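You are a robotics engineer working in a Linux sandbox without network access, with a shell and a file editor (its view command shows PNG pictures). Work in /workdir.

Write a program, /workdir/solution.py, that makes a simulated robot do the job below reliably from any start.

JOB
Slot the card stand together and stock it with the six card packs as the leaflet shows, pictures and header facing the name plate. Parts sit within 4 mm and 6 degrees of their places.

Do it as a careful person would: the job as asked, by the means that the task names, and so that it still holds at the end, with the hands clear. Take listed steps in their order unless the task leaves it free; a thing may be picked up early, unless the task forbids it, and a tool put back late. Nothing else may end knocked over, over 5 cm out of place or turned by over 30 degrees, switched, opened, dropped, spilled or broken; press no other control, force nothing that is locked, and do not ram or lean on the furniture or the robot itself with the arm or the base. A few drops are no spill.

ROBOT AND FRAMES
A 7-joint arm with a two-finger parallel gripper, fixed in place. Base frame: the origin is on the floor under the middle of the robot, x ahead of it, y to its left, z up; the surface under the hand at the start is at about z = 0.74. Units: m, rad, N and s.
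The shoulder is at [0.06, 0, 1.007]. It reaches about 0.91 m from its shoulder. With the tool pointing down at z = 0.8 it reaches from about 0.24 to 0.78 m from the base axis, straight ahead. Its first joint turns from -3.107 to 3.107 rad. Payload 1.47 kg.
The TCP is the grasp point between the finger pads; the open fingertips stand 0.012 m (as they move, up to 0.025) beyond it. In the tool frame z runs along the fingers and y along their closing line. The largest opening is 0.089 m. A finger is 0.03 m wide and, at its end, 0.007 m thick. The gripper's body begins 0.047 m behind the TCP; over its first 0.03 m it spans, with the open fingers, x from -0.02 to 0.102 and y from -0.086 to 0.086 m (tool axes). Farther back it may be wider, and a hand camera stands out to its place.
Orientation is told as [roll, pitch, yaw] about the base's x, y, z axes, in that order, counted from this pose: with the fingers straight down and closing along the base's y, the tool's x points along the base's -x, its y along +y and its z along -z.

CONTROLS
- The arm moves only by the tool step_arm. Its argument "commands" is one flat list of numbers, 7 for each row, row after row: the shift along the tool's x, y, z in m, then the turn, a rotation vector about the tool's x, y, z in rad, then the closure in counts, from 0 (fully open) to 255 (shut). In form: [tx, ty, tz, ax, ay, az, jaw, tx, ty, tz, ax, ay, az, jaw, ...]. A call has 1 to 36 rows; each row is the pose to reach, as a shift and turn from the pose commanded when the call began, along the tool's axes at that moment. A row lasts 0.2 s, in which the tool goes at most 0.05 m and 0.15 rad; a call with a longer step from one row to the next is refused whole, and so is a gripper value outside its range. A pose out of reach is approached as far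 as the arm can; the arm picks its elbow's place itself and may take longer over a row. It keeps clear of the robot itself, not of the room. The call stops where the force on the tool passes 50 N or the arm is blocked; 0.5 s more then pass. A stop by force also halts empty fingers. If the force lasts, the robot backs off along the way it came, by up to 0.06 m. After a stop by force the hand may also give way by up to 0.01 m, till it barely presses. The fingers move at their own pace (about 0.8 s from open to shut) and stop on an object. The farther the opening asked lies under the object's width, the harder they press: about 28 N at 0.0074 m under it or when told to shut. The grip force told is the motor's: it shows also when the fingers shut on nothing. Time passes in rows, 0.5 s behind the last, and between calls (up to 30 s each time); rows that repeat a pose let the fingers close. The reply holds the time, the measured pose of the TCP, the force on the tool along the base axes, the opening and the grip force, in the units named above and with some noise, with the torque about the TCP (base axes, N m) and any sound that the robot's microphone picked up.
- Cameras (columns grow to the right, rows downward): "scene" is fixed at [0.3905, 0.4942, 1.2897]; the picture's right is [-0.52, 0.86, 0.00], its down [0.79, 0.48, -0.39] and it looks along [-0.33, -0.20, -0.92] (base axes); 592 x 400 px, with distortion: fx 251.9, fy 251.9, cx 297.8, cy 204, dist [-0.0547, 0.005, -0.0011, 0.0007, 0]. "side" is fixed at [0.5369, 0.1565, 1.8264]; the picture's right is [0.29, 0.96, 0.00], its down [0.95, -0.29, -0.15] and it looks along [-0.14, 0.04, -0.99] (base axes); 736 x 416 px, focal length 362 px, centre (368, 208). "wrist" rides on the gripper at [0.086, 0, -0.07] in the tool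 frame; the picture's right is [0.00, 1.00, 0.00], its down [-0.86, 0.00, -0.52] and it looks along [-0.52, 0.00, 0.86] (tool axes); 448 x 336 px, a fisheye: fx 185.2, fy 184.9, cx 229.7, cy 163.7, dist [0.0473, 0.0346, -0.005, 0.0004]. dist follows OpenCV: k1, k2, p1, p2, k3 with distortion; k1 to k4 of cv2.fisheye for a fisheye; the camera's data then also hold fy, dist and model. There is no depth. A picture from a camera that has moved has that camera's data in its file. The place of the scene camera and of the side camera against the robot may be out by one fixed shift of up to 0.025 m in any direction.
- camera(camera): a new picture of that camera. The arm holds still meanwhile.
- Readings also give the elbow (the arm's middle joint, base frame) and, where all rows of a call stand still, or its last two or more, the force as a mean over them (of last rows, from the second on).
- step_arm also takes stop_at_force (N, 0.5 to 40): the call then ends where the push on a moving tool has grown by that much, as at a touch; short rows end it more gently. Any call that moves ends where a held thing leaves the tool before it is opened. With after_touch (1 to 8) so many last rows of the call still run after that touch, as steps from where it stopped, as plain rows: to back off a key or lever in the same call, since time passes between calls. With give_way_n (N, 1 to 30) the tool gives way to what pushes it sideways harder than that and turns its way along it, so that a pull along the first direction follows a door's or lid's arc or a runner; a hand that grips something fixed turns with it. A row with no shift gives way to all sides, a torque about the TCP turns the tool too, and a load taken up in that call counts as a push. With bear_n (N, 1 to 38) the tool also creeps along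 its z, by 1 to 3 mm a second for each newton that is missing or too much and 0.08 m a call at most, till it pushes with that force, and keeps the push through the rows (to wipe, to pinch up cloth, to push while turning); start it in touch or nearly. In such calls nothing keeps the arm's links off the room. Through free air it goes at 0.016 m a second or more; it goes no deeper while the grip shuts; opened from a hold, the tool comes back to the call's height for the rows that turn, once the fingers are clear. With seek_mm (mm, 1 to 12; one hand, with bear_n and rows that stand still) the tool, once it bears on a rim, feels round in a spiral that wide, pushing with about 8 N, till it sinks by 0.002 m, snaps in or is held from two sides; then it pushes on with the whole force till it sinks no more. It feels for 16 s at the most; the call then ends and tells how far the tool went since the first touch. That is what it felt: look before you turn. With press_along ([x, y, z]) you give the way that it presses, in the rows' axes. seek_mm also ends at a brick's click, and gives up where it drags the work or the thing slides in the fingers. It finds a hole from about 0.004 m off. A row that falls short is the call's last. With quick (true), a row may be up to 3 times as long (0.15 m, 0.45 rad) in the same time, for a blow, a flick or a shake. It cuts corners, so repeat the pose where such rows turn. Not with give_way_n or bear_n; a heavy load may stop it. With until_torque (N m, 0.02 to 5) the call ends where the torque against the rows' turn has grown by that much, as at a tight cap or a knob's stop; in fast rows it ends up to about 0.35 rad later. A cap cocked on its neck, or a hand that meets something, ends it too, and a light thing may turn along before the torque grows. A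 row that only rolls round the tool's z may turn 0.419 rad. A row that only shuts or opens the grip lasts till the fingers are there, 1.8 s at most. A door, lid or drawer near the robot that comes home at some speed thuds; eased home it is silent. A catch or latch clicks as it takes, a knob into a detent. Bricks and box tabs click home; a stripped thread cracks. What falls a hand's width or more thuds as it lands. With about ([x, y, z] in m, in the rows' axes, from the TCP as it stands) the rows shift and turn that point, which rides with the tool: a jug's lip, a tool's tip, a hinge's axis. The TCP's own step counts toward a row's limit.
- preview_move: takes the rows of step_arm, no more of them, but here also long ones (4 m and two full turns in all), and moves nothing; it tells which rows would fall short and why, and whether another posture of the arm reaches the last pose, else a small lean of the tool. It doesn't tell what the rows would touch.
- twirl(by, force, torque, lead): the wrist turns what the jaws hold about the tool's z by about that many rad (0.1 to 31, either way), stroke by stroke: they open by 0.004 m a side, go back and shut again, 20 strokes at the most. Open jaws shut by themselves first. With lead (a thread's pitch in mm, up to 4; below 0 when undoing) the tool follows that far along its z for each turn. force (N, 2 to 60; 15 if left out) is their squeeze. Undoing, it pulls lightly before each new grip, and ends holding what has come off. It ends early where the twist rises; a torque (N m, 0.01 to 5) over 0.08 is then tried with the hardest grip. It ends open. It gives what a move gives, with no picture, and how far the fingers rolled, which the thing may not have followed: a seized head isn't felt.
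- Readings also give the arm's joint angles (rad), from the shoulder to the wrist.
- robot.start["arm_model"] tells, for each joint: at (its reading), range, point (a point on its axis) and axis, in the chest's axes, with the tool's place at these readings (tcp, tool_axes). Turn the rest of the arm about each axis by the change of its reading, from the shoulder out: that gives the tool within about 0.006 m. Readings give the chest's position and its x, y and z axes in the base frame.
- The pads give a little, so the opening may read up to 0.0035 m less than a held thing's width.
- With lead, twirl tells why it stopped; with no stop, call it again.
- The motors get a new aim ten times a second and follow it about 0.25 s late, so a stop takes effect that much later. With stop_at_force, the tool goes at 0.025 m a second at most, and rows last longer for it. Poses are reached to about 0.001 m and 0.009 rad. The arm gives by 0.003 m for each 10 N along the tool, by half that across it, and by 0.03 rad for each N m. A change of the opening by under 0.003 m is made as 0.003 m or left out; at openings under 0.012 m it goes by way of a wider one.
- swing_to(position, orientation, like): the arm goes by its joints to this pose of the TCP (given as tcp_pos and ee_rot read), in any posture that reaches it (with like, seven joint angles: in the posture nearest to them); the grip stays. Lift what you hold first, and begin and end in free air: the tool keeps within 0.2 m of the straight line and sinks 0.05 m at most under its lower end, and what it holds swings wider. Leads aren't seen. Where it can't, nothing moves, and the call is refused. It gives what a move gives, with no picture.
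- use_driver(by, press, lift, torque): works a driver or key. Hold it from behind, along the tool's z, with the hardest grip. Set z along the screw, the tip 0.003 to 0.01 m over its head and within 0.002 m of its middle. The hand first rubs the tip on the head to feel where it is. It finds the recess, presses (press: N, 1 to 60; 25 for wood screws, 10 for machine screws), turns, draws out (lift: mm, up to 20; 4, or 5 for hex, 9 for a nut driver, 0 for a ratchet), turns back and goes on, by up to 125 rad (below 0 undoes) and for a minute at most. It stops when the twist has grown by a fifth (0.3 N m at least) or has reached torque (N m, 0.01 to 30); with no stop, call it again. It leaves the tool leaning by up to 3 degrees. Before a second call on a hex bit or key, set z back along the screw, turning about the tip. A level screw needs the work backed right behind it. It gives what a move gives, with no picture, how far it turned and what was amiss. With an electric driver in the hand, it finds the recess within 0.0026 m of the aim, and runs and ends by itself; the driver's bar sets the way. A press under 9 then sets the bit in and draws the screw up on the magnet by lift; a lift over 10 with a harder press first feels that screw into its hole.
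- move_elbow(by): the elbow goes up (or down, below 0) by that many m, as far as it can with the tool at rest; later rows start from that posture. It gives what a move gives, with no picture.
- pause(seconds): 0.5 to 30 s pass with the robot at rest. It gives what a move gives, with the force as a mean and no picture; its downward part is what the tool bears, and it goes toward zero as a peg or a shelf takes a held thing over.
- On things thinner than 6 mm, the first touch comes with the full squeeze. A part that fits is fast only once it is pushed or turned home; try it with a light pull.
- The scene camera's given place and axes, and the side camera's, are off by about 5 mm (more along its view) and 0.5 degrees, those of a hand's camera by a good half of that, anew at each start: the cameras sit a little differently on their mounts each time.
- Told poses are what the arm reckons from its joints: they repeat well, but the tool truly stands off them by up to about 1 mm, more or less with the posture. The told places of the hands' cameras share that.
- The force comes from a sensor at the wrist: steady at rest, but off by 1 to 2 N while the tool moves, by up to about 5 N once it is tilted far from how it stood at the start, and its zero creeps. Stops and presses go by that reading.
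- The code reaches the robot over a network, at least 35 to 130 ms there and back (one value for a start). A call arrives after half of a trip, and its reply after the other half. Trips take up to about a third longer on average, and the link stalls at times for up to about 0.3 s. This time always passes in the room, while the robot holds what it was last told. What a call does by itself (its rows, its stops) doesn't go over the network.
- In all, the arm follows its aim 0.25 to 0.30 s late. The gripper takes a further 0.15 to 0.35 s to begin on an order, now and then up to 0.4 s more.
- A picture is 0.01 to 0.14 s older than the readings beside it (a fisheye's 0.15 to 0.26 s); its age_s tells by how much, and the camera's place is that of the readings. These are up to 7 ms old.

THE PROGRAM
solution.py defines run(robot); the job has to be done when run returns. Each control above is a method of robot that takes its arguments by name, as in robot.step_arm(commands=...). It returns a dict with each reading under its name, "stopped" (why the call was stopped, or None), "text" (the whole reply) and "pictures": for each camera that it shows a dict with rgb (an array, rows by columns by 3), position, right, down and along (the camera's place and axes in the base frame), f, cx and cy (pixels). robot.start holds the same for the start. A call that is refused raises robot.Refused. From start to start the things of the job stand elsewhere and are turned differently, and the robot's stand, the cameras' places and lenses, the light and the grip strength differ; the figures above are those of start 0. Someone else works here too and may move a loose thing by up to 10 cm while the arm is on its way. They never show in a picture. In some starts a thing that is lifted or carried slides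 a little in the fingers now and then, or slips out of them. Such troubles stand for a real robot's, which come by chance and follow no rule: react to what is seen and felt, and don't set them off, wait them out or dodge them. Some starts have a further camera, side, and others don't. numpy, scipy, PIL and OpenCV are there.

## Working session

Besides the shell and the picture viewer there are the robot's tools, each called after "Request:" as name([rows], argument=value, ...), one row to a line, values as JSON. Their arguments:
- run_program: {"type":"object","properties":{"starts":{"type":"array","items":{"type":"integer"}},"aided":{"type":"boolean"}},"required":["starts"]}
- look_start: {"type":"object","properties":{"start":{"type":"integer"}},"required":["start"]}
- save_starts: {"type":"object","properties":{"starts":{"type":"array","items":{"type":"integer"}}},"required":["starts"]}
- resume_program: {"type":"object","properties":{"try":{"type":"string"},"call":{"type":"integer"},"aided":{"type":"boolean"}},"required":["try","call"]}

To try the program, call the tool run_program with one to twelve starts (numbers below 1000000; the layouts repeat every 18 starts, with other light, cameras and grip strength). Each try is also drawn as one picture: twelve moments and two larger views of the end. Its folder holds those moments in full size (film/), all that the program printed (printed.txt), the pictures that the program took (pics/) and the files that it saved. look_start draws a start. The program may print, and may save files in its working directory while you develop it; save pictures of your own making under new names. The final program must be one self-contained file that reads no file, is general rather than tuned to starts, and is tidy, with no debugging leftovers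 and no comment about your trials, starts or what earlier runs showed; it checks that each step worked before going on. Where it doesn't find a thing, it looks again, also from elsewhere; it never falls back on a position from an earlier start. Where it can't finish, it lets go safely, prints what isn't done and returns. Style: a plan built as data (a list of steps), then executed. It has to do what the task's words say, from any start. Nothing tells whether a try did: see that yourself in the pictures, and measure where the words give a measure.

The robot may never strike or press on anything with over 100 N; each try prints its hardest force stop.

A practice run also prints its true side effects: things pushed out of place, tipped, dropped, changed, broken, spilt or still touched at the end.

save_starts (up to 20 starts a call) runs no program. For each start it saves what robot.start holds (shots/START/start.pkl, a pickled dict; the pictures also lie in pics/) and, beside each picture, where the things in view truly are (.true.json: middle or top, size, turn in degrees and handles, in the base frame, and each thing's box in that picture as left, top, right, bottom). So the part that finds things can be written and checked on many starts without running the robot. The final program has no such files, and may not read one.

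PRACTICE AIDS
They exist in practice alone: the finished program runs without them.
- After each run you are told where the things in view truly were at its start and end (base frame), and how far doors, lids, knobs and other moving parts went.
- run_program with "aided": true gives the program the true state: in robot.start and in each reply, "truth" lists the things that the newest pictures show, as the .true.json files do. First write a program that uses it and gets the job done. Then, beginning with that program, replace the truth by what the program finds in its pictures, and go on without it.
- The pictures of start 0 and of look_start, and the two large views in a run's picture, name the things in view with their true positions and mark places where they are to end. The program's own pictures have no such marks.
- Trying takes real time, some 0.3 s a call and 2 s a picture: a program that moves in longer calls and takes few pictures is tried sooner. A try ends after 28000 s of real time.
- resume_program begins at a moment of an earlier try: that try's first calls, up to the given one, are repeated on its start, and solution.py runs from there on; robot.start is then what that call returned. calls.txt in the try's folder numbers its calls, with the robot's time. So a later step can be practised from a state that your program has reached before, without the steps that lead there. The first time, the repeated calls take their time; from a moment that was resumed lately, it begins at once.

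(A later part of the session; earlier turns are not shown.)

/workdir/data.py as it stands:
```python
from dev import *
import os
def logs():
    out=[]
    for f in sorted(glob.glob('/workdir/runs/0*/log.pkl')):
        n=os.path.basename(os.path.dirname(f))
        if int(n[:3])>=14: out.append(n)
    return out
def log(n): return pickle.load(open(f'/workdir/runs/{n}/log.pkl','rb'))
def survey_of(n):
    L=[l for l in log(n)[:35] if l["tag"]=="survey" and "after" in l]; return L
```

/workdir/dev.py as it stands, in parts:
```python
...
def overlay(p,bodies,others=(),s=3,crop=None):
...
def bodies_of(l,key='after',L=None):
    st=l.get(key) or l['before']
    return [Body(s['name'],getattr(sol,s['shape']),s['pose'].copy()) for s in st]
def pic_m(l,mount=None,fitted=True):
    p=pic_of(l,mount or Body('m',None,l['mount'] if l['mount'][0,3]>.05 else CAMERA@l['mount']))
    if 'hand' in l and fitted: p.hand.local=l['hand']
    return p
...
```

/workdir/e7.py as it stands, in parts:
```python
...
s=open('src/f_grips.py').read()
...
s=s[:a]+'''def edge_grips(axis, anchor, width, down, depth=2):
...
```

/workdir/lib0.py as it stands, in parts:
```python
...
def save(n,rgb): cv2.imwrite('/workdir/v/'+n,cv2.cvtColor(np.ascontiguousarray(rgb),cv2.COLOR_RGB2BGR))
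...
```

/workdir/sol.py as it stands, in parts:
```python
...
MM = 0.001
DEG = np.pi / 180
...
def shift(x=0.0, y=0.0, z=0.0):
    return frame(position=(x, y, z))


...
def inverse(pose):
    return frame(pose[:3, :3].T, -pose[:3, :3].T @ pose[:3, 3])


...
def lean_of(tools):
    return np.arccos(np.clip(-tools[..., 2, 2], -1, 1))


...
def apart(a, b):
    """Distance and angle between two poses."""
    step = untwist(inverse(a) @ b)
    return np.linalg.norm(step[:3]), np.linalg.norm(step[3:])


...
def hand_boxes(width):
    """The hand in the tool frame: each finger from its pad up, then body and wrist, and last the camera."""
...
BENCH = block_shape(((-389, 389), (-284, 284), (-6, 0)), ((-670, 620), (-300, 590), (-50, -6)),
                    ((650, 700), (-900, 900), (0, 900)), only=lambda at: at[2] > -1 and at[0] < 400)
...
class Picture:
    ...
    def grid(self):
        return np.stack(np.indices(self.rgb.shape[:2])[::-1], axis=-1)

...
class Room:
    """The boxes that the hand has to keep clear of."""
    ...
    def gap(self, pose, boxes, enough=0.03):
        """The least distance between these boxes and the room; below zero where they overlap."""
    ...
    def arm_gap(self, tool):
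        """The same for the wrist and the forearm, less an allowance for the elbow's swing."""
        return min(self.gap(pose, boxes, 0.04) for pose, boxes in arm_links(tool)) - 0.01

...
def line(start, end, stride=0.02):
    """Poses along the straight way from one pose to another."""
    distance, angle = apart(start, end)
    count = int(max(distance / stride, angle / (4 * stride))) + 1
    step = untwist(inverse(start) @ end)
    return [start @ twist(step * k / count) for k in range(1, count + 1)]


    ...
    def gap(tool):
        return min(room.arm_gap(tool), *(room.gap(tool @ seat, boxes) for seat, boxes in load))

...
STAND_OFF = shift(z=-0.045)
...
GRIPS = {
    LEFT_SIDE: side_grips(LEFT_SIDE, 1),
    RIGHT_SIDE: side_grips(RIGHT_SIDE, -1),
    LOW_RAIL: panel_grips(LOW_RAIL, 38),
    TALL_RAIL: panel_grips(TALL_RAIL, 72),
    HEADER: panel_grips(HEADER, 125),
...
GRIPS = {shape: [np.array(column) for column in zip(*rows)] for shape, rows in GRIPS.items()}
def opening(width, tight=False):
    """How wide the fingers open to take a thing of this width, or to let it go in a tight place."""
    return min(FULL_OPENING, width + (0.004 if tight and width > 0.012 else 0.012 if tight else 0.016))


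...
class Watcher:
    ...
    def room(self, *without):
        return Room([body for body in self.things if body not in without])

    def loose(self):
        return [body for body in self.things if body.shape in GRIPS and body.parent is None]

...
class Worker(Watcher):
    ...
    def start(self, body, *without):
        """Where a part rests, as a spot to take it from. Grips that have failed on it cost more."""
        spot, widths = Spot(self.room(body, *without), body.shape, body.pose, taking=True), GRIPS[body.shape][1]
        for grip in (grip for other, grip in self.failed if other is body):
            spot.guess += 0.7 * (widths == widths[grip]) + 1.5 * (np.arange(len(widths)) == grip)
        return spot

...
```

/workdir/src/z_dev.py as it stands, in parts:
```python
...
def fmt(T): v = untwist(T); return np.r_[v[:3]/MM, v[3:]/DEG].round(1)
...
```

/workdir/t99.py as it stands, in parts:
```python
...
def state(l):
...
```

Request:
run_program(starts=[212,213,214,215,216,217,218,219,220,221,222,223], aided=true)

```text
start 212: the program ran to its end; ended at 680 s after 333 calls; force stops 0; side effects: none; picture: runs/066_start212/film.png
truly, at the start (base frame, m): stand plinth middle [0.544, 0.152, 0.755], turned -32.0 degrees; stepped side middle [0.392, 0.38, 0.824], turned -134.0 degrees; stepped side middle [0.435, 0.425, 0.824], turned -134.0 degrees; low rail middle [0.297, 0.282, 0.771], turned -44.0 degrees; tall rail middle [0.328, 0.314, 0.788], turned -44.0 degrees; tall rail middle [0.36, 0.347, 0.788], turned -44.0 degrees; header panel middle [0.47, 0.462, 0.814], turned -44.0 degrees; divided shelf middle [0.796, 0.08, 0.772], turned -44.0 degrees; strawberry card pack middle [0.66, 0.024, 0.784], turned -41.0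 degrees; strawberry card pack middle [0.698, -0.102, 0.784], turned -48.0 degrees; divided shelf middle [0.916, 0.113, 0.772], turned -32.0 degrees; sunflower card pack middle [0.657, -0.115, 0.784], turned 137.0 degrees; sunflower card pack middle [0.615, -0.023, 0.784], turned -48.0 degrees; divided shelf middle [0.658, 0.296, 0.772], turned -44.0 degrees; rose card pack middle [0.726, 0.057, 0.784], turned 97.0 degrees; rose card pack middle [0.781, -0.048, 0.784], turned -51.0 degrees
truly, at the end (base frame, m): stand plinth middle [0.544, 0.152, 0.755], turned -32.0 degrees; stepped side middle [0.475, 0.195, 0.825], turned -32.0 degrees; stepped side middle [0.613, 0.109, 0.825], turned -32.0 degrees; low rail middle [0.517, 0.107, 0.786], turned -32.0 degrees; tall rail middle [0.535, 0.138, 0.803], turned 148.0 degrees; tall rail middle [0.553, 0.167, 0.837], turned 148.0 degrees; header panel middle [0.572, 0.197, 0.897], turned -32.0 degrees; divided shelf middle [0.544, 0.153, 0.83], turned -32.0 degrees; strawberry card pack middle [0.489, 0.145, 0.813], turned -32.0 degrees; strawberry card pack middle [0.562, 0.1, 0.813], turned -32.0 degrees; divided shelf middle [0.563, 0.183, 0.864], turned -32.0 degrees; sunflower card pack middle [0.58, 0.13, 0.847], turned -32.0 degrees; sunflower card pack middle [0.507, 0.174, 0.847], turned -32.0 degrees; divided shelf middle [0.526, 0.123, 0.796], turned 148.0 degrees; rose card pack middle [0.526, 0.205, 0.881], turned -32.0 degrees; rose card pack middle [0.599, 0.16, 0.881], turned -32.0 degrees
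The stand is built and stocked.
move shelf aside w29 lean 62>62 | worst 1.4

start 213: the program ran to its end; ended at 741 s after 386 calls; force stops 0; side effects: none; picture: runs/066_start213/film.png
truly, at the start (base frame, m): stand plinth middle [0.442, 0.134, 0.755], turned 45.0 degrees; stepped side middle [0.299, 0.389, 0.824], turned -135.0 degrees; stepped side middle [0.342, 0.433, 0.824], turned -135.0 degrees; low rail middle [0.203, 0.292, 0.771], turned -45.0 degrees; tall rail middle [0.235, 0.324, 0.788], turned -45.0 degrees; tall rail middle [0.266, 0.356, 0.788], turned -45.0 degrees; header panel middle [0.379, 0.47, 0.814], turned -45.0 degrees; divided shelf middle [0.7, 0.084, 0.772], turned -45.0 degrees; strawberry card pack middle [0.563, 0.029, 0.784], turned -42.0 degrees; strawberry card pack middle [0.561, -0.082, 0.784], turned -157.0 degrees; divided shelf middle [0.834, 0.154, 0.772], turned 4.0 degrees; sunflower card pack middle [0.661, -0.077, 0.784], turned 155.0 degrees; sunflower card pack middle [0.517, -0.017, 0.784], turned -49.0 degrees; divided shelf middle [0.564, 0.302, 0.772], turned -45.0 degrees; rose card pack middle [0.621, 0.05, 0.784], turned -82.0 degrees; rose card pack middle [0.626, -0.15, 0.784], turned 103.0 degrees
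truly, at the end (base frame, m): stand plinth middle [0.442, 0.134, 0.755], turned 45.0 degrees; stepped side middle [0.385, 0.077, 0.825], turned 45.0 degrees; stepped side middle [0.499, 0.192, 0.825], turned 45.0 degrees; low rail middle [0.479, 0.097, 0.786], turned 45.0 degrees; tall rail middle [0.454, 0.122, 0.803], turned -135.0 degrees; tall rail middle [0.429, 0.147, 0.837], turned -135.0 degrees; header panel middle [0.405, 0.171, 0.897], turned 45.0 degrees; divided shelf middle [0.418, 0.159, 0.864], turned 45.0 degrees; strawberry card pack middle [0.435, 0.079, 0.813], turned 45.0 degrees; strawberry card pack middle [0.498, 0.14, 0.813], turned 46.0 degrees; divided shelf middle [0.468, 0.11, 0.796], turned -135.0 degrees; sunflower card pack middle [0.472, 0.165, 0.847], turned 45.0 degrees; sunflower card pack middle [0.411, 0.103, 0.847], turned 45.0 degrees; divided shelf middle [0.442, 0.135, 0.83], turned -135.0 degrees; rose card pack middle [0.447, 0.19, 0.881], turned 45.0 degrees; rose card pack middle [0.387, 0.13, 0.881], turned 45.0 degrees
The stand is built and stocked.
review right side redo []; review tall rail redo []; t374 #50 TROUBLE the part slipped out of the fingers shelf z0.959; lose shelf; move shelf aside w29 lean 25>25 | worst 2.2

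start 214: the program ran to its end; ended at 1297 s after 527 calls; force stops 0; side effects: none; picture: runs/066_start214/film.png
truly, at the start (base frame, m): stand plinth middle [0.524, -0.015, 0.755], turned -90.0 degrees; stepped side middle [0.543, 0.234, 0.824], turned 180.0 degrees; stepped side middle [0.605, 0.234, 0.824], turned 180.0 degrees; low rail middle [0.406, 0.236, 0.771], turned -90.0 degrees; tall rail middle [0.451, 0.235, 0.788], turned -90.0 degrees; tall rail middle [0.496, 0.235, 0.788], turned -90.0 degrees; header panel middle [0.656, 0.233, 0.814], turned -90.0 degrees; divided shelf middle [0.614, -0.297, 0.772], turned 89.0 degrees; strawberry card pack middle [0.471, -0.237, 0.784], turned 95.0 degrees; strawberry card pack middle [0.419, -0.454, 0.75], turned -10.0 degrees; divided shelf middle [0.667, -0.267, 0.772], turned -90.0 degrees; sunflower card pack middle [0.541, -0.293, 0.784], turned -159.0 degrees; sunflower card pack middle [0.38, -0.296, 0.784], turned 103.0 degrees; divided shelf middle [0.664, -0.017, 0.772], turned -90.0 degrees; rose card pack middle [0.425, -0.258, 0.784], turned 95.0 degrees; rose card pack middle [0.551, -0.456, 0.75], turned -172.0 degrees
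truly, at the end (base frame, m): stand plinth middle [0.526, -0.015, 0.755], turned -90.0 degrees; stepped side middle [0.527, 0.066, 0.825], turned -90.0 degrees; stepped side middle [0.526, -0.096, 0.825], turned -90.0 degrees; low rail middle [0.474, -0.015, 0.786], turned 90.0 degrees; tall rail middle [0.509, -0.015, 0.803], turned 89.0 degrees; tall rail middle [0.544, -0.016, 0.837], turned 90.0 degrees; header panel middle [0.579, -0.016, 0.897], turned -90.0 degrees; divided shelf middle [0.562, -0.015, 0.864], turned 90.0 degrees; strawberry card pack middle [0.493, 0.029, 0.813], turned -91.0 degrees; strawberry card pack middle [0.491, -0.057, 0.813], turned -90.0 degrees; divided shelf middle [0.492, -0.014, 0.796], turned 90.0 degrees; sunflower card pack middle [0.526, -0.058, 0.847], turned -90.0 degrees; sunflower card pack middle [0.527, 0.028, 0.847], turned -90.0 degrees; divided shelf middle [0.527, -0.015, 0.83], turned 90.0 degrees; rose card pack middle [0.561, 0.027, 0.881], turned -90.0 degrees; rose card pack middle [0.561, -0.058, 0.881], turned -87.0 degrees
The stand is built and stocked.
t298 #37 TROUBLE the part slipped out of the fingers shelf z1.062; lose shelf; move rose pack aside w76 lean 15>15; move rose pack aside w76 lean 35>55; t561 #63 TROUBLE the part slipped out of the fingers rose pack z0.903; lose rose pack; read turned rose pack; move rose pack aside w76 lean 15>15; move rose pack aside w76 lean 28>62; t762 #84 TROUBLE the part slipped out of the fingers rose pack z0.953; lose rose pack; t844 #95 TROUBLE the part slipped out of the fingers sunflower pack z1.083; lose sunflower pack; read turned sunflower pack; move sunflower pack aside w76 lean 0>0; move sunflower pack aside w76 lean 28>62; move strawberry pack aside w76 lean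 30>60; read turned strawberry pack; move strawberry pack aside w20 lean 0>0; move strawberry pack aside w20 lean 55>35 | worst 1.8

start 215: the program ran to its end; ended at 647 s after 339 calls; force stops 0; side effects: none; picture: runs/066_start215/film.png
truly, at the start (base frame, m): stand plinth middle [0.554, 0.123, 0.755], turned 143.0 degrees; stepped side middle [0.393, 0.348, 0.824], turned -133.0 degrees; stepped side middle [0.436, 0.393, 0.824], turned -133.0 degrees; low rail middle [0.3, 0.249, 0.771], turned -43.0 degrees; tall rail middle [0.331, 0.282, 0.788], turned -43.0 degrees; tall rail middle [0.361, 0.315, 0.788], turned -43.0 degrees; header panel middle [0.471, 0.431, 0.814], turned -43.0 degrees; divided shelf middle [0.801, 0.051, 0.772], turned -43.0 degrees; strawberry card pack middle [0.684, -0.015, 0.784], turned -128.0 degrees; strawberry card pack middle [0.79, -0.157, 0.784], turned -145.0 degrees; divided shelf middle [0.926, 0.04, 0.772], turned 116.0 degrees; sunflower card pack middle [0.766, -0.02, 0.784], turned -12.0 degrees; sunflower card pack middle [0.62, -0.053, 0.784], turned -47.0 degrees; divided shelf middle [0.634, 0.251, 0.772], turned 133.0 degrees; rose card pack middle [0.762, -0.117, 0.784], turned -137.0 degrees; rose card pack middle [0.68, -0.111, 0.784], turned 30.0 degrees
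truly, at the end (base frame, m): stand plinth middle [0.554, 0.123, 0.755], turned 143.0 degrees; stepped side middle [0.619, 0.074, 0.825], turned 143.0 degrees; stepped side middle [0.49, 0.172, 0.825], turned 143.0 degrees; low rail middle [0.586, 0.164, 0.786], turned -37.0 degrees; tall rail middle [0.565, 0.136, 0.803], turned -37.0 degrees; tall rail middle [0.544, 0.108, 0.837], turned -37.0 degrees; header panel middle [0.522, 0.081, 0.897], turned 143.0 degrees; divided shelf middle [0.553, 0.123, 0.83], turned 143.0 degrees; strawberry card pack middle [0.541, 0.176, 0.813], turned 143.0 degrees; strawberry card pack middle [0.61, 0.124, 0.813], turned 143.0 degrees; divided shelf middle [0.533, 0.095, 0.864], turned -37.0 degrees; sunflower card pack middle [0.519, 0.149, 0.847], turned 143.0 degrees; sunflower card pack middle [0.589, 0.097, 0.847], turned 142.0 degrees; divided shelf middle [0.574, 0.15, 0.796], turned 143.0 degrees; rose card pack middle [0.499, 0.121, 0.881], turned 142.0 degrees; rose card pack middle [0.567, 0.069, 0.881], turned 143.0 degrees
The stand is built and stocked.
move shelf aside w4 lean 45>45; review tall rail redo []; centred strawberry pack; centred strawberry pack | worst 1.5

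start 216: the program ran to its end; ended at 1505 s after 606 calls; force stops 0; side effects: none; picture: runs/066_start216/film.png
truly, at the start (base frame, m): stand plinth middle [0.458, 0.323, 0.755], turned 149.0 degrees; stepped side middle [0.274, 0.508, 0.824], turned -135.0 degrees; stepped side middle [0.318, 0.552, 0.824], turned -135.0 degrees; low rail middle [0.178, 0.411, 0.771], turned -45.0 degrees; tall rail middle [0.21, 0.443, 0.788], turned -45.0 degrees; tall rail middle [0.241, 0.475, 0.788], turned -45.0 degrees; header panel middle [0.354, 0.589, 0.814], turned -45.0 degrees; divided shelf middle [0.675, 0.202, 0.772], turned -45.0 degrees; strawberry card pack middle [0.537, 0.148, 0.784], turned -42.0 degrees; strawberry card pack middle [0.574, 0.021, 0.784], turned -49.0 degrees; divided shelf middle [0.807, 0.273, 0.772], turned 7.0 degrees; sunflower card pack middle [0.665, 0.114, 0.784], turned -42.0 degrees; sunflower card pack middle [0.653, 0.047, 0.784], turned -71.0 degrees; divided shelf middle [0.539, 0.42, 0.772], turned -45.0 degrees; rose card pack middle [0.583, 0.195, 0.784], turned -42.0 degrees; rose card pack middle [0.581, -0.047, 0.784], turned -58.0 degrees
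truly, at the end (base frame, m): stand plinth middle [0.458, 0.323, 0.755], turned 149.0 degrees; stepped side middle [0.528, 0.281, 0.825], turned 149.0 degrees; stepped side middle [0.389, 0.364, 0.825], turned 149.0 degrees; low rail middle [0.485, 0.368, 0.786], turned -31.0 degrees; tall rail middle [0.467, 0.337, 0.803], turned -31.0 degrees; tall rail middle [0.449, 0.307, 0.837], turned -31.0 degrees; header panel middle [0.431, 0.278, 0.897], turned 149.0 degrees; divided shelf middle [0.44, 0.292, 0.864], turned 149.0 degrees; strawberry card pack middle [0.513, 0.329, 0.813], turned 149.0 degrees; strawberry card pack middle [0.44, 0.371, 0.838], turned 150.0 degrees; divided shelf middle [0.476, 0.352, 0.796], turned -31.0 degrees; sunflower card pack middle [0.496, 0.301, 0.847], turned 149.0 degrees; sunflower card pack middle [0.419, 0.343, 0.847], turned 150.0 degrees; divided shelf middle [0.457, 0.322, 0.83], turned -31.0 degrees; rose card pack middle [0.404, 0.315, 0.881], turned 149.0 degrees; rose card pack middle [0.477, 0.27, 0.881], turned 149.0 degrees
Stopped at: install strawberry pack, because no strawberry pack can be taken.
Not in place: strawberry pack
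review right side redo []; review tall rail redo []; t328 #47 TROUBLE the part slipped out of the fingers shelf z1.003; lose shelf; t396 #57 TROUBLE the part slipped out of the fingers shelf z0.834; lose shelf; t437 #63 TROUBLE the part slipped out of the fingers shelf z0.936; lose shelf; move shelf aside w29 lean 25>25; move rose pack aside w20 lean 0>0; t660 #92 TROUBLE the part slipped out of the fingers rose pack z1.084; lose rose pack; t697 #97 TROUBLE the part slipped out of the fingers rose pack z1.052; lose rose pack; move rose pack aside w76 lean 0>0; move rose pack aside w76 lean 28>62; read turned rose pack; move rose pack aside w20 lean 0>0; swung rose pack 21.7 -0.2 -0.2 -0.0 1.6 -0.3; move rose pack aside w20 lean 25>65; t919 #115 TROUBLE the part slipped out of the fingers rose pack z0.917; lose rose pack; move rose pack aside w20 lean 25>65; t1173 #148 TROUBLE the part slipped out of the fingers strawberry pack z0.926; lose strawberry pack; lose strawberry pack; t1191 #151 TROUBLE no strawberry pack can be taken None z0.990; t1237 #154 TROUBLE no strawberry pack can be taken None z1.052; t1284 #157 TROUBLE no strawberry pack can be taken None z1.052; t1331 #160 TROUBLE no strawberry pack can be taken None z1.052; t1377 #163 TROUBLE no strawberry pack can be taken None z1.052; t1424 #166 TROUBLE no strawberry pack can be taken None z1.052 | worst 3.2

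start 217: the program ran to its end; ended at 724 s after 366 calls; force stops 0; side effects: none; picture: runs/066_start217/film.png
truly, at the start (base frame, m): stand plinth middle [0.249, 0.343, 0.755], turned -141.0 degrees; stepped side middle [0.088, 0.597, 0.824], turned -131.0 degrees; stepped side middle [0.129, 0.644, 0.824], turned -131.0 degrees; low rail middle [-0.002, 0.494, 0.771], turned -41.0 degrees; tall rail middle [0.027, 0.528, 0.788], turned -41.0 degrees; tall rail middle [0.057, 0.562, 0.788], turned -41.0 degrees; header panel middle [0.162, 0.682, 0.814], turned -41.0 degrees; divided shelf middle [0.514, 0.302, 0.772], turned -38.0 degrees; strawberry card pack middle [0.371, 0.253, 0.784], turned -38.0 degrees; strawberry card pack middle [0.448, 0.076, 0.784], turned 82.0 degrees; divided shelf middle [0.588, 0.32, 0.772], turned -46.0 degrees; sunflower card pack middle [0.474, 0.241, 0.784], turned -125.0 degrees; sunflower card pack middle [0.34, 0.178, 0.784], turned -13.0 degrees; divided shelf middle [0.349, 0.566, 0.772], turned -40.0 degrees; rose card pack middle [0.536, 0.172, 0.784], turned 120.0 degrees; rose card pack middle [0.612, 0.392, 0.784], turned 148.0 degrees
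truly, at the end (base frame, m): stand plinth middle [0.249, 0.343, 0.755], turned -141.0 degrees; stepped side middle [0.312, 0.394, 0.825], turned -141.0 degrees; stepped side middle [0.187, 0.292, 0.825], turned -141.0 degrees; low rail middle [0.216, 0.384, 0.786], turned 39.0 degrees; tall rail middle [0.238, 0.356, 0.803], turned 39.0 degrees; tall rail middle [0.26, 0.329, 0.837], turned 39.0 degrees; header panel middle [0.283, 0.302, 0.897], turned -141.0 degrees; divided shelf middle [0.271, 0.315, 0.864], turned 39.0 degrees; strawberry card pack middle [0.193, 0.344, 0.813], turned -140.0 degrees; strawberry card pack middle [0.26, 0.397, 0.813], turned -141.0 degrees; divided shelf middle [0.25, 0.343, 0.83], turned 39.0 degrees; sunflower card pack middle [0.216, 0.316, 0.847], turned -141.0 degrees; sunflower card pack middle [0.284, 0.371, 0.847], turned -141.0 degrees; divided shelf middle [0.227, 0.369, 0.796], turned -141.0 degrees; rose card pack middle [0.304, 0.343, 0.881], turned -141.0 degrees; rose card pack middle [0.239, 0.288, 0.881], turned -141.0 degrees
The stand is built and stocked.
lose header; t228 #32 TROUBLE the header is not where it was None z0.927; lose header; t255 #36 TROUBLE the header is not where it was None z0.927; lose header; t280 #40 TROUBLE the header is not where it was None z0.927; review header redo []; centred strawberry pack | worst 2.0

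start 218: the program ran to its end; ended at 845 s after 399 calls; force stops 0; side effects: none; picture: runs/066_start218/film.png
truly, at the start (base frame, m): stand plinth middle [0.53, 0.276, 0.755], turned -45.0 degrees; stepped side middle [0.365, 0.464, 0.824], turned -135.0 degrees; stepped side middle [0.409, 0.508, 0.824], turned -135.0 degrees; low rail middle [0.269, 0.368, 0.771], turned -45.0 degrees; tall rail middle [0.301, 0.4, 0.788], turned -45.0 degrees; tall rail middle [0.332, 0.431, 0.788], turned -45.0 degrees; header panel middle [0.445, 0.544, 0.814], turned -45.0 degrees; divided shelf middle [0.764, 0.156, 0.772], turned -45.0 degrees; strawberry card pack middle [0.758, -0.031, 0.784], turned 110.0 degrees; strawberry card pack middle [0.731, -0.146, 0.75], turned -157.0 degrees; divided shelf middle [0.802, 0.035, 0.772], turned 145.0 degrees; sunflower card pack middle [0.887, 0.194, 0.784], turned -26.0 degrees; sunflower card pack middle [0.632, -0.038, 0.784], turned -79.0 degrees; divided shelf middle [0.629, 0.375, 0.772], turned -45.0 degrees; rose card pack middle [0.672, 0.148, 0.784], turned -42.0 degrees; rose card pack middle [0.692, 0.035, 0.784], turned 120.0 degrees
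truly, at the end (base frame, m): stand plinth middle [0.531, 0.277, 0.755], turned -45.0 degrees; stepped side middle [0.474, 0.334, 0.825], turned -45.0 degrees; stepped side middle [0.588, 0.22, 0.825], turned -45.0 degrees; low rail middle [0.494, 0.24, 0.786], turned -45.0 degrees; tall rail middle [0.519, 0.265, 0.803], turned 135.0 degrees; tall rail middle [0.544, 0.289, 0.837], turned 135.0 degrees; header panel middle [0.568, 0.314, 0.897], turned -45.0 degrees; divided shelf middle [0.556, 0.301, 0.864], turned -45.0 degrees; strawberry card pack middle [0.537, 0.222, 0.813], turned -45.0 degrees; strawberry card pack middle [0.477, 0.283, 0.813], turned -45.0 degrees; divided shelf middle [0.532, 0.278, 0.83], turned 135.0 degrees; sunflower card pack middle [0.501, 0.307, 0.847], turned -45.0 degrees; sunflower card pack middle [0.562, 0.246, 0.847], turned -45.0 degrees; divided shelf middle [0.507, 0.253, 0.796], turned 135.0 degrees; rose card pack middle [0.527, 0.332, 0.881], turned -45.0 degrees; rose card pack middle [0.587, 0.271, 0.881], turned -45.0 degrees
The stand is built and stocked.
move sunflower pack aside w20 lean 45>45; lose sunflower pack; t438 #57 TROUBLE the sunflower pack is not where it was None z0.862; move rose pack aside w20 lean 0>0; move strawberry pack aside w76 lean 0>0; move strawberry pack aside w76 lean 28>62 | worst 1.6

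start 219: the program ran to its end; ended at 741 s after 249 calls; force stops 0; side effects: none; picture: runs/066_start219/film.png
truly, at the start (base frame, m): stand plinth middle [0.46, 0.205, 0.755], turned -45.0 degrees; stepped side middle [0.295, 0.393, 0.824], turned -135.0 degrees; stepped side middle [0.338, 0.437, 0.824], turned -135.0 degrees; low rail middle [0.198, 0.297, 0.771], turned -45.0 degrees; tall rail middle [0.23, 0.329, 0.788], turned -45.0 degrees; tall rail middle [0.262, 0.361, 0.788], turned -45.0 degrees; header panel middle [0.375, 0.474, 0.814], turned -45.0 degrees; divided shelf middle [0.693, 0.085, 0.772], turned -45.0 degrees; strawberry card pack middle [0.555, 0.032, 0.784], turned -42.0 degrees; strawberry card pack middle [0.631, 0.012, 0.784], turned -53.0 degrees; divided shelf middle [0.803, 0.147, 0.772], turned -142.0 degrees; sunflower card pack middle [0.783, -0.002, 0.784], turned 73.0 degrees; sunflower card pack middle [0.681, -0.029, 0.784], turned -131.0 degrees; divided shelf middle [0.62, 0.226, 0.772], turned 136.0 degrees; rose card pack middle [0.485, -0.048, 0.784], turned -49.0 degrees; rose card pack middle [0.718, -0.082, 0.784], turned -145.0 degrees
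truly, at the end (base frame, m): stand plinth middle [0.46, 0.205, 0.755], turned -45.0 degrees; stepped side middle [0.403, 0.263, 0.825], turned -45.0 degrees; stepped side middle [0.517, 0.148, 0.825], turned -45.0 degrees; low rail middle [0.423, 0.168, 0.786], turned 135.0 degrees; tall rail middle [0.448, 0.193, 0.803], turned 135.0 degrees; tall rail middle [0.473, 0.218, 0.837], turned -45.0 degrees; header panel middle [0.497, 0.243, 0.897], turned -45.0 degrees; divided shelf middle [0.485, 0.231, 0.864], turned -45.0 degrees; strawberry card pack middle [0.555, 0.032, 0.784], turned -42.0 degrees; strawberry card pack middle [0.631, 0.012, 0.784], turned -53.0 degrees; divided shelf middle [0.359, 0.194, 0.785], turned -139.0 degrees; sunflower card pack middle [0.783, -0.002, 0.784], turned 73.0 degrees; sunflower card pack middle [0.681, -0.029, 0.784], turned -131.0 degrees; divided shelf middle [0.461, 0.206, 0.83], turned -45.0 degrees; rose card pack middle [0.485, -0.048, 0.784], turned -49.0 degrees; rose card pack middle [0.718, -0.082, 0.784], turned -145.0 degrees
Stopped at: install shelf, because no shelf can be taken.
Not in place: shelf, rose pack, rose pack, sunflower pack, sunflower pack, strawberry pack, strawberry pack
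move shelf aside w29 lean 15>15; t409 #51 TROUBLE the part slipped out of the fingers shelf z1.064; lose shelf; lose shelf; t425 #54 TROUBLE no shelf can be taken None z1.025; t472 #57 TROUBLE no shelf can be taken None z1.016; t519 #60 TROUBLE no shelf can be taken None z1.017; t566 #63 TROUBLE no shelf can be taken None z1.015; t612 #66 TROUBLE no shelf can be taken None z1.016; t660 #69 TROUBLE no shelf can be taken None z1.016 | worst 1.5

start 220: the program ran to its end; ended at 765 s after 385 calls; force stops 0; side effects: none; picture: runs/066_start220/film.png
truly, at the start (base frame, m): stand plinth middle [0.495, 0.265, 0.755], turned 56.0 degrees; stepped side middle [0.368, 0.431, 0.824], turned -135.0 degrees; stepped side middle [0.412, 0.475, 0.824], turned -135.0 degrees; low rail middle [0.272, 0.335, 0.771], turned -45.0 degrees; tall rail middle [0.304, 0.366, 0.788], turned -45.0 degrees; tall rail middle [0.336, 0.398, 0.788], turned -45.0 degrees; header panel middle [0.448, 0.512, 0.814], turned -45.0 degrees; divided shelf middle [0.768, 0.124, 0.772], turned -45.0 degrees; strawberry card pack middle [0.63, 0.07, 0.784], turned -42.0 degrees; strawberry card pack middle [0.632, -0.038, 0.784], turned -115.0 degrees; divided shelf middle [0.881, 0.161, 0.772], turned 17.0 degrees; sunflower card pack middle [0.757, 0.035, 0.784], turned -42.0 degrees; sunflower card pack middle [0.757, -0.036, 0.784], turned 126.0 degrees; divided shelf middle [0.679, 0.247, 0.772], turned 44.0 degrees; rose card pack middle [0.676, 0.116, 0.784], turned -42.0 degrees; rose card pack middle [0.722, -0.096, 0.784], turned -129.0 degrees
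truly, at the end (base frame, m): stand plinth middle [0.495, 0.265, 0.755], turned 56.0 degrees; stepped side middle [0.449, 0.199, 0.825], turned 56.0 degrees; stepped side middle [0.541, 0.333, 0.825], turned 56.0 degrees; low rail middle [0.538, 0.236, 0.786], turned 56.0 degrees; tall rail middle [0.509, 0.256, 0.803], turned 56.0 degrees; tall rail middle [0.48, 0.276, 0.837], turned -124.0 degrees; header panel middle [0.451, 0.295, 0.897], turned 56.0 degrees; divided shelf middle [0.495, 0.267, 0.83], turned 56.0 degrees; strawberry card pack middle [0.499, 0.211, 0.813], turned 56.0 degrees; strawberry card pack middle [0.548, 0.282, 0.813], turned 55.0 degrees; divided shelf middle [0.523, 0.246, 0.796], turned -124.0 degrees; sunflower card pack middle [0.47, 0.231, 0.847], turned 55.0 degrees; sunflower card pack middle [0.52, 0.302, 0.847], turned 55.0 degrees; divided shelf middle [0.466, 0.287, 0.864], turned -124.0 degrees; rose card pack middle [0.442, 0.251, 0.881], turned 56.0 degrees; rose card pack middle [0.49, 0.322, 0.881], turned 56.0 degrees
The stand is built and stocked.
move shelf aside w29 lean 35>35; t332 #41 TROUBLE the part slipped out of the fingers shelf z0.927; lose shelf; review shelf redo []; lose strawberry pack; t550 #75 TROUBLE the strawberry pack is not where it was None z0.868; t692 #98 TROUBLE the part slipped out of the fingers strawberry pack z0.978; lose strawberry pack | worst 1.6

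start 221: the program ran to its end; ended at 664 s after 336 calls; force stops 0; side effects: none; picture: runs/066_start221/film.png
truly, at the start (base frame, m): stand plinth middle [0.395, 0.319, 0.755], turned -155.0 degrees; stepped side middle [0.259, 0.5, 0.824], turned -135.0 degrees; stepped side middle [0.303, 0.543, 0.824], turned -135.0 degrees; low rail middle [0.163, 0.403, 0.771], turned -45.0 degrees; tall rail middle [0.194, 0.435, 0.788], turned -45.0 degrees; tall rail middle [0.226, 0.467, 0.788], turned -45.0 degrees; header panel middle [0.339, 0.58, 0.814], turned -45.0 degrees; divided shelf middle [0.63, 0.2, 0.772], turned 146.0 degrees; strawberry card pack middle [0.52, 0.138, 0.784], turned -42.0 degrees; strawberry card pack middle [0.615, -0.035, 0.784], turned 113.0 degrees; divided shelf middle [0.704, 0.237, 0.772], turned -45.0 degrees; sunflower card pack middle [0.789, 0.26, 0.784], turned -92.0 degrees; sunflower card pack middle [0.474, 0.092, 0.784], turned -49.0 degrees; divided shelf middle [0.523, 0.41, 0.772], turned -45.0 degrees; rose card pack middle [0.566, 0.184, 0.784], turned -42.0 degrees; rose card pack middle [0.73, 0.078, 0.784], turned -153.0 degrees
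truly, at the end (base frame, m): stand plinth middle [0.395, 0.319, 0.755], turned -155.0 degrees; stepped side middle [0.469, 0.353, 0.825], turned -155.0 degrees; stepped side middle [0.322, 0.285, 0.825], turned -155.0 degrees; low rail middle [0.373, 0.366, 0.786], turned 25.0 degrees; tall rail middle [0.388, 0.334, 0.803], turned 25.0 degrees; tall rail middle [0.403, 0.302, 0.837], turned 25.0 degrees; header panel middle [0.418, 0.271, 0.897], turned -155.0 degrees; divided shelf middle [0.411, 0.286, 0.864], turned 25.0 degrees; strawberry card pack middle [0.343, 0.333, 0.813], turned -156.0 degrees; strawberry card pack middle [0.421, 0.368, 0.813], turned -155.0 degrees; divided shelf middle [0.397, 0.318, 0.83], turned 25.0 degrees; sunflower card pack middle [0.356, 0.302, 0.847], turned -155.0 degrees; sunflower card pack middle [0.435, 0.338, 0.847], turned -155.0 degrees; divided shelf middle [0.382, 0.35, 0.796], turned 25.0 degrees; rose card pack middle [0.45, 0.305, 0.881], turned -155.0 degrees; rose card pack middle [0.371, 0.27, 0.881], turned -155.0 degrees
The stand is built and stocked.
review right side redo []; swung low rail -1.0 0.3 -12.4 0.3 -3.8 0.3; lose shelf; t271 #40 TROUBLE the shelf is not where it was None z0.854 | worst 1.9

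start 222: the program ran to its end; ended at 759 s after 384 calls; force stops 0; side effects: none; picture: runs/066_start222/film.png
truly, at the start (base frame, m): stand plinth middle [0.391, 0.175, 0.755], turned 149.0 degrees; stepped side middle [0.287, 0.416, 0.824], turned -135.0 degrees; stepped side middle [0.331, 0.46, 0.824], turned -135.0 degrees; low rail middle [0.191, 0.32, 0.771], turned -45.0 degrees; tall rail middle [0.222, 0.351, 0.788], turned -45.0 degrees; tall rail middle [0.254, 0.383, 0.788], turned -45.0 degrees; header panel middle [0.368, 0.496, 0.814], turned -45.0 degrees; divided shelf middle [0.685, 0.107, 0.772], turned -45.0 degrees; strawberry card pack middle [0.604, 0.064, 0.784], turned -114.0 degrees; strawberry card pack middle [0.598, -0.092, 0.784], turned 120.0 degrees; divided shelf middle [0.731, 0.153, 0.772], turned -45.0 degrees; sunflower card pack middle [0.747, -0.021, 0.784], turned 48.0 degrees; sunflower card pack middle [0.674, 0.001, 0.784], turned 131.0 degrees; divided shelf middle [0.551, 0.326, 0.772], turned -45.0 degrees; rose card pack middle [0.798, 0.154, 0.784], turned 126.0 degrees; rose card pack middle [0.542, 0.0, 0.784], turned -63.0 degrees
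truly, at the end (base frame, m): stand plinth middle [0.391, 0.175, 0.755], turned 149.0 degrees; stepped side middle [0.46, 0.133, 0.825], turned 149.0 degrees; stepped side middle [0.322, 0.216, 0.825], turned 149.0 degrees; low rail middle [0.418, 0.22, 0.786], turned 149.0 degrees; tall rail middle [0.4, 0.19, 0.803], turned -31.0 degrees; tall rail middle [0.382, 0.16, 0.837], turned -31.0 degrees; header panel middle [0.364, 0.13, 0.897], turned 149.0 degrees; divided shelf middle [0.373, 0.144, 0.864], turned 149.0 degrees; strawberry card pack middle [0.372, 0.227, 0.813], turned 150.0 degrees; strawberry card pack middle [0.445, 0.182, 0.813], turned 149.0 degrees; divided shelf middle [0.39, 0.175, 0.83], turned 149.0 degrees; sunflower card pack middle [0.428, 0.153, 0.847], turned 149.0 degrees; sunflower card pack middle [0.354, 0.197, 0.847], turned 150.0 degrees; divided shelf middle [0.409, 0.205, 0.796], turned -31.0 degrees; rose card pack middle [0.336, 0.167, 0.881], turned 149.0 degrees; rose card pack middle [0.409, 0.123, 0.881], turned 149.0 degrees
The stand is built and stocked.
review right side redo []; swung low rail 0.4 0.1 -2.7 -0.2 0.1 -0.3; review tall rail redo []; move rose pack aside w76 lean 15>15 | worst 1.8

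start 223: the program ran to its end; ended at 773 s after 377 calls; force stops 0; side effects: none; picture: runs/066_start223/film.png
truly, at the start (base frame, m): stand plinth middle [0.486, 0.253, 0.755], turned -41.0 degrees; stepped side middle [0.39, 0.484, 0.824], turned -137.0 degrees; stepped side middle [0.435, 0.527, 0.824], turned -137.0 degrees; low rail middle [0.291, 0.39, 0.771], turned -47.0 degrees; tall rail middle [0.323, 0.421, 0.788], turned -47.0 degrees; tall rail middle [0.356, 0.452, 0.788], turned -47.0 degrees; header panel middle [0.472, 0.562, 0.814], turned -47.0 degrees; divided shelf middle [0.78, 0.165, 0.772], turned -47.0 degrees; strawberry card pack middle [0.863, 0.063, 0.784], turned 7.0 degrees; strawberry card pack middle [0.634, 0.015, 0.784], turned -52.0 degrees; divided shelf middle [0.91, 0.187, 0.772], turned -93.0 degrees; sunflower card pack middle [0.696, 0.067, 0.784], turned 43.0 degrees; sunflower card pack middle [0.676, 0.145, 0.784], turned -143.0 degrees; divided shelf middle [0.604, 0.38, 0.772], turned 91.0 degrees; rose card pack middle [0.685, -0.096, 0.784], turned 124.0 degrees; rose card pack middle [0.741, -0.053, 0.784], turned 55.0 degrees
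truly, at the end (base frame, m): stand plinth middle [0.486, 0.253, 0.755], turned -41.0 degrees; stepped side middle [0.426, 0.307, 0.825], turned -42.0 degrees; stepped side middle [0.547, 0.2, 0.825], turned -42.0 degrees; low rail middle [0.452, 0.214, 0.786], turned -42.0 degrees; tall rail middle [0.475, 0.241, 0.803], turned 139.0 degrees; tall rail middle [0.498, 0.267, 0.837], turned 139.0 degrees; header panel middle [0.522, 0.293, 0.897], turned -41.0 degrees; divided shelf middle [0.51, 0.281, 0.864], turned -41.0 degrees; strawberry card pack middle [0.495, 0.198, 0.813], turned -42.0 degrees; strawberry card pack middle [0.432, 0.256, 0.813], turned -41.0 degrees; divided shelf middle [0.463, 0.228, 0.796], turned -42.0 degrees; sunflower card pack middle [0.454, 0.281, 0.847], turned -41.0 degrees; sunflower card pack middle [0.518, 0.224, 0.847], turned -41.0 degrees; divided shelf middle [0.487, 0.255, 0.83], turned -41.0 degrees; rose card pack middle [0.478, 0.308, 0.881], turned -41.0 degrees; rose card pack middle [0.542, 0.251, 0.881], turned -42.0 degrees
The stand is built and stocked.
move shelf aside w4 lean 45>45; review left side redo []; swung tall rail -1.3 0.1 -17.6 -0.2 2.0 -0.0; t350 #45 TROUBLE the part slipped out of the fingers shelf z0.830; lose shelf; move strawberry pack aside w20 lean 25>25 | worst 1.3
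```

```bash
cd /workdir; cat > t108.py <<'E'
from t99 import *
import time
for n,ks,nm in (('066_start216',(148,151),'strawberry pack'),('066_start219',(51,54),'shelf'),('066_start217',(31,32,35,36,39,40,43,44),'header')):
  L=log(n)
  for k in ks:
    l=L[k]; st=l.get('after') or l['before']
    P=[s for s in st if s['name']==('rack' if nm=='header' else 'plinth')][0]['pose']
    print(k,l['tag'],[(s['name'],fmt(inverse(P)@s['pose']).round().tolist(),(inverse(P)@s['pose'])[2,:3].round(2)) for s in st if s['name']==nm and not s['placed']])
ims=[]
for n,ks in (('066_start216',(148,150)),('066_start219',(51,53))):
  L=log(n)
  for i in ks:
    l=L[i]; B=[b for b in bodies_of(l,'after') if b.shape is not BENCH]
    ims.append(overlay(pic_m(l),B,s=3,crop=(80,0,380,230)).copy())
save('s.png',grid(ims,2))
E
python3 t108.py
```

```text
{'l': 982, 'r': 982, 'low': 998, 'tall': 1046, 'head': 838, 'shelf': 1766, 'pack': 2224}
[0.0719, 0.0719, 0.0719, 0.076, 0.0203, 0.0049, 0.0049, 0.0049, 0.0049]
148 take_stock [('strawberry pack', [40.0, -32.0, 74.0, -23.0, 0.0, 1.0], array([-0.01, -0.4 ,  0.92]))]
151 take_stock [('strawberry pack', [40.0, -32.0, 74.0, -24.0, 0.0, 1.0], array([-0.01, -0.41,  0.91]))]
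51 take_stock [('shelf', [-64.0, -98.0, 40.0, -107.0, -100.0, -42.0], array([ 0.67,  0.02, -0.74]))]
54 take_stock [('shelf', [-65.0, -98.0, 39.0, -107.0, -99.0, -43.0], array([ 0.68,  0.02, -0.74]))]
31 take [('header', [-0.0, 252.0, 6.0, -2.0, -0.0, -0.0], array([ 0.  , -0.04,  1.  ]))]
32 take_stock [('header', [-0.0, 250.0, 6.0, -0.0, 0.0, 0.0], array([-0., -0.,  1.]))]
35 take [('header', [0.0, 251.0, 6.0, -3.0, 0.0, -0.0], array([-0.01, -0.04,  1.  ]))]
36 take_stock [('header', [-0.0, 250.0, 6.0, -0.0, 0.0, -0.0], array([-0., -0.,  1.]))]
39 take [('header', [0.0, 251.0, 6.0, -3.0, 0.0, 0.0], array([-0.  , -0.05,  1.  ]))]
40 take_stock [('header', [0.0, 250.0, 6.0, -0.0, 0.0, 0.0], array([-0.01, -0.  ,  1.  ]))]
43 take [('header', [0.0, 251.0, 6.0, -3.0, 0.0, -0.0], array([-0.01, -0.04,  1.  ]))]
44 take [('header', [2.0, 251.0, 6.0, -3.0, 0.0, -0.0], array([-0.  , -0.05,  1.  ]))]
```

View /workdir/v/s.png

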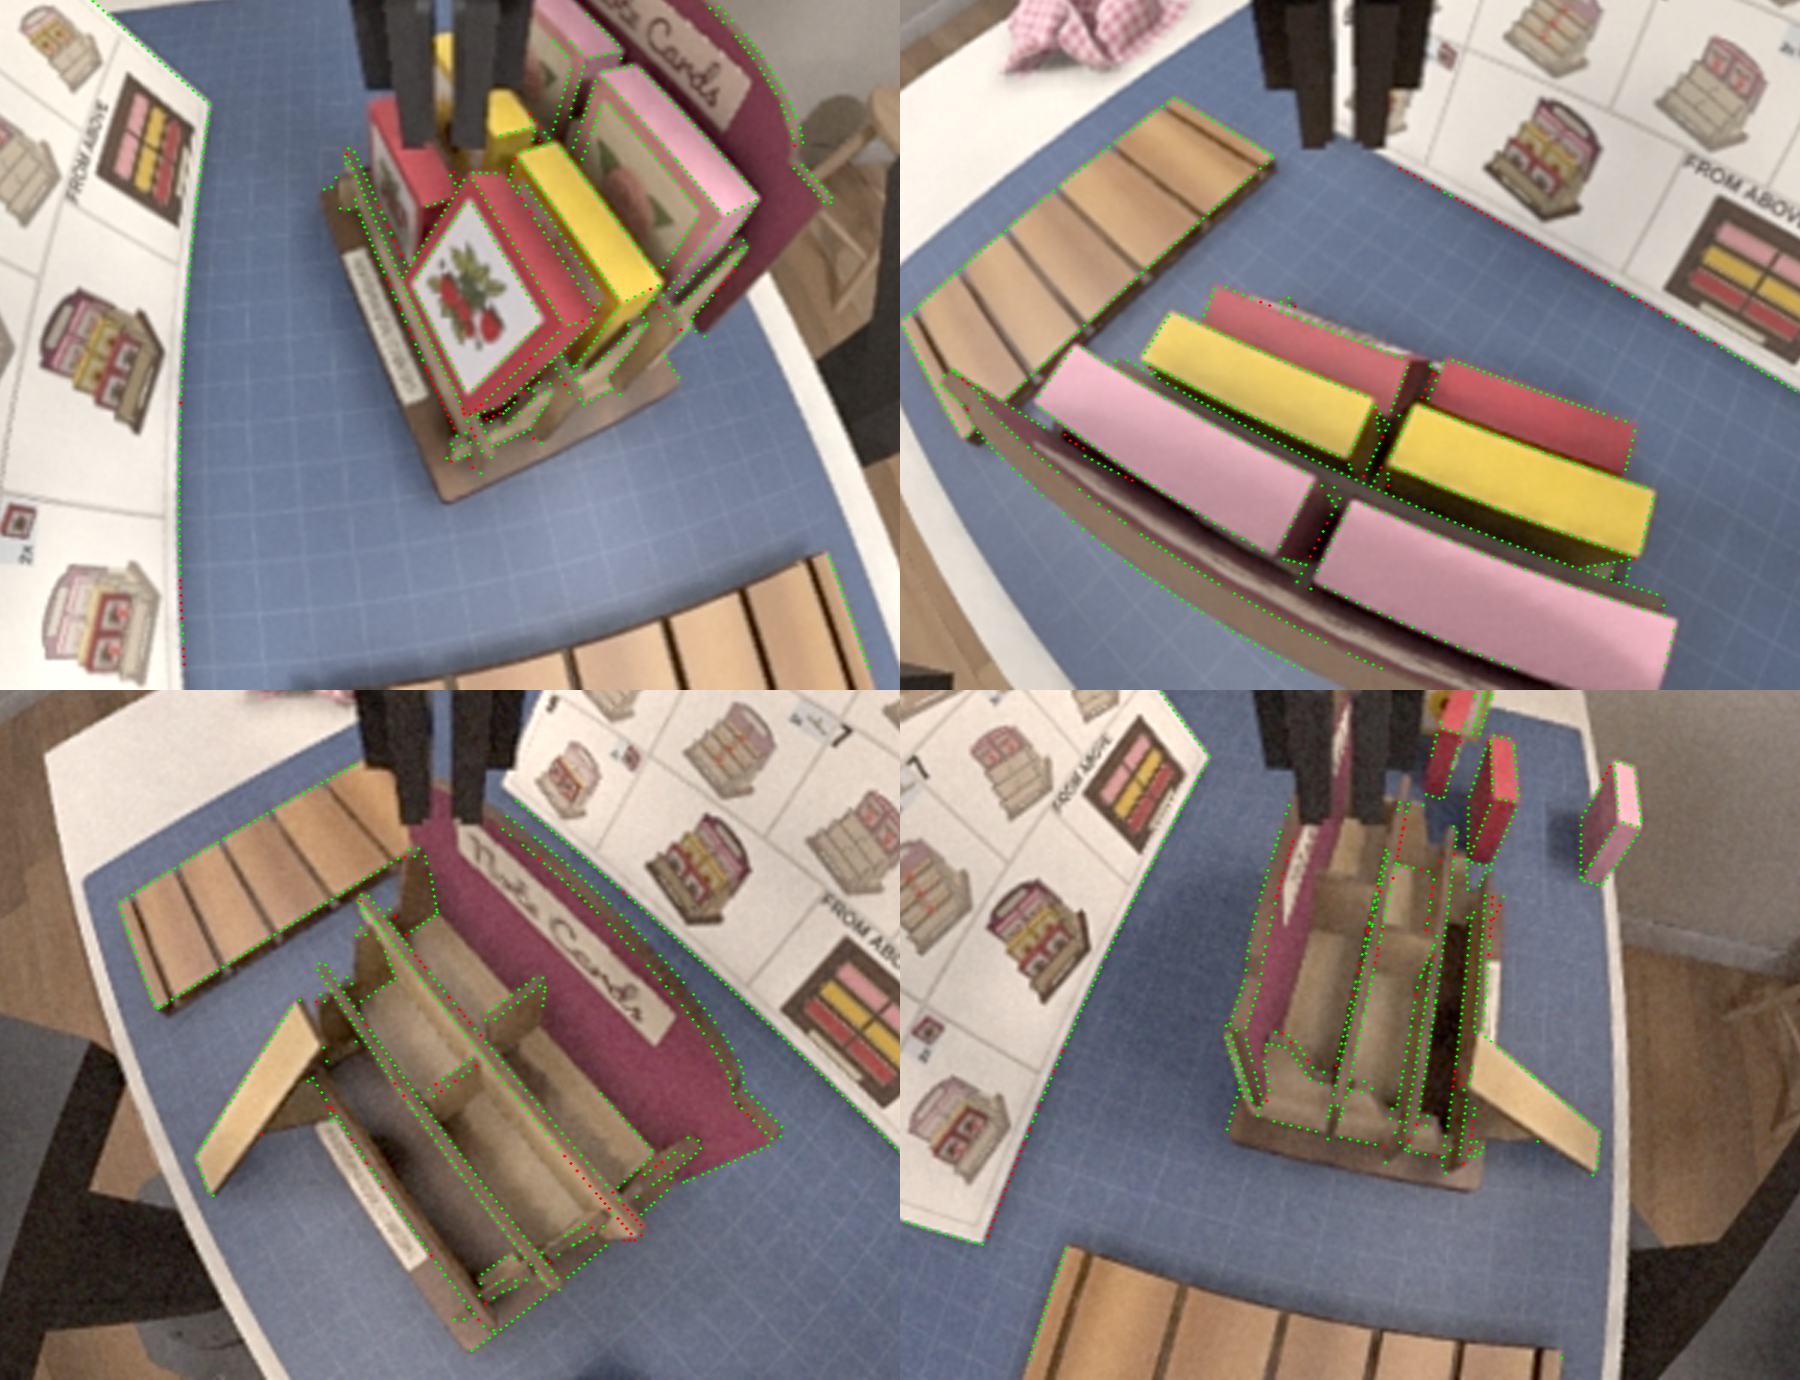

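```bash
cd /workdir && cat > t109.py <<'E'
from t99 import *
import collections
def why(w,b):
    s=w.start(b); c=collections.Counter(); near=[]
    for g in range(len(s.tools)):
        if not np.isfinite(s.guess[g]): continue
        tool,width=s.tools[g],GRIPS[b.shape][1][g]; hand=hand_boxes(opening(width))
        if s.itself.gap(tool,hand_boxes(opening(width,True)))<1.5*MM: c['self']+=1; continue
        poses=[tool,*line(tool,tool@STAND_OFF,.016),*(shift(*o)@tool for o in s.way)]
        gaps={o.name:min(Room([o]).gap(p,hand,.008) for p in poses) for o in s.room.bodies if o.shape is BENCH or apart(o.pose,b.pose)[0]<.45}
        worst=min(gaps,key=gaps.get); arm=min(s.room.arm_gap(tool),s.room.arm_gap(tool@STAND_OFF))
        c[worst if gaps[worst]<1.5*MM else 'arm' if arm<.003 else 'ok']+=1
        near.append((round(min(gaps[worst],arm)*1e3,1),worst,g,round(width*1e3),round(lean_of(tool)/DEG),round(s.guess[g],1)))
    print(c); print(sorted(near)[::-1][:14])
if __name__=='__main__':
  for n,k,nm in (('066_start216',151,'strawberry pack'),('066_start219',54,'shelf')):
    w=state(log(n)[k]); b=[b for b in w.loose() if b.name==nm][0]; why(w,b)
E
python3 t109.py
```

```text
{'l': 982, 'r': 982, 'low': 998, 'tall': 1046, 'head': 838, 'shelf': 1766, 'pack': 2224}
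[0.0719, 0.0719, 0.0719, 0.076, 0.0203, 0.0049, 0.0049, 0.0049, 0.0049]
Counter({'header': 120, 'rose pack': 106, 'ok': 78, 'tall rail': 38, 'right side': 26, 'strawberry pack': 17, 'sunflower pack': 17, 'left side': 2})
[(np.float64(4.0), 'sunflower pack', 972, 76, 1, np.float64(0.0)), (np.float64(3.8), 'sunflower pack', 992, 76, 1, np.float64(0.0)), (np.float64(3.7), 'sunflower pack', 1308, 76, 31, np.float64(0.5)), (np.float64(3.7), 'sunflower pack', 1240, 76, 31, np.float64(1.3)), (np.float64(3.7), 'sunflower pack', 1084, 76, 11, np.float64(0.1)), (np.float64(3.6), 'sunflower pack', 1196, 76, 21, np.float64(0.2)), (np.float64(3.6), 'sunflower pack', 1128, 76, 21, np.float64(1.0)), (np.float64(2.8), 'shelf', 1012, 76, 1, np.float64(0.0)), (np.float64(2.7), 'sunflower pack', 900, 76, 9, np.float64(0.0)), (np.float64(2.7), 'sunflower pack', 880, 76, 9, np.float64(0.0)), (np.float64(2.7), 'sunflower pack', 860, 76, 9, np.float64(0.0)), (np.float64(2.6), 'sunflower pack', 1104, 76, 11, np.float64(0.1)), (np.float64(2.5), 'header', 1016, 76, 11, np.float64(0.8)), (np.float64(2.4), 'sunflower pack', 1384, 76, 38, np.float64(2.8))]
Counter({'ok': 89, 'self': 80, 'header': 77, 'bench': 15, 'tall rail': 8, 'low rail': 4, 'rack': 3, 'shelf': 1, 'left side': 1})
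[(8.0, 'bench', 981, 29, 58, np.float64(12.5)), (8.0, 'bench', 980, 29, 58, np.float64(12.3)), (8.0, 'bench', 977, 29, 58, np.float64(12.9)), (8.0, 'bench', 973, 29, 58, np.float64(13.4)), (8.0, 'bench', 972, 29, 58, np.float64(13.2)), (8.0, 'bench', 969, 29, 58, np.float64(13.8)), (8.0, 'bench', 968, 29, 58, np.float64(13.6)), (8.0, 'bench', 965, 29, 58, np.float64(14.2)), (8.0, 'bench', 964, 29, 58, np.float64(14.1)), (8.0, 'bench', 961, 29, 58, np.float64(14.7)), (8.0, 'bench', 953, 29, 43, np.float64(9.7)), (8.0, 'bench', 952, 29, 43, np.float64(9.6)), (8.0, 'bench', 949, 29, 43, np.float64(10.1)), (8.0, 'bench', 948, 29, 43, np.float64(10.0))]
```

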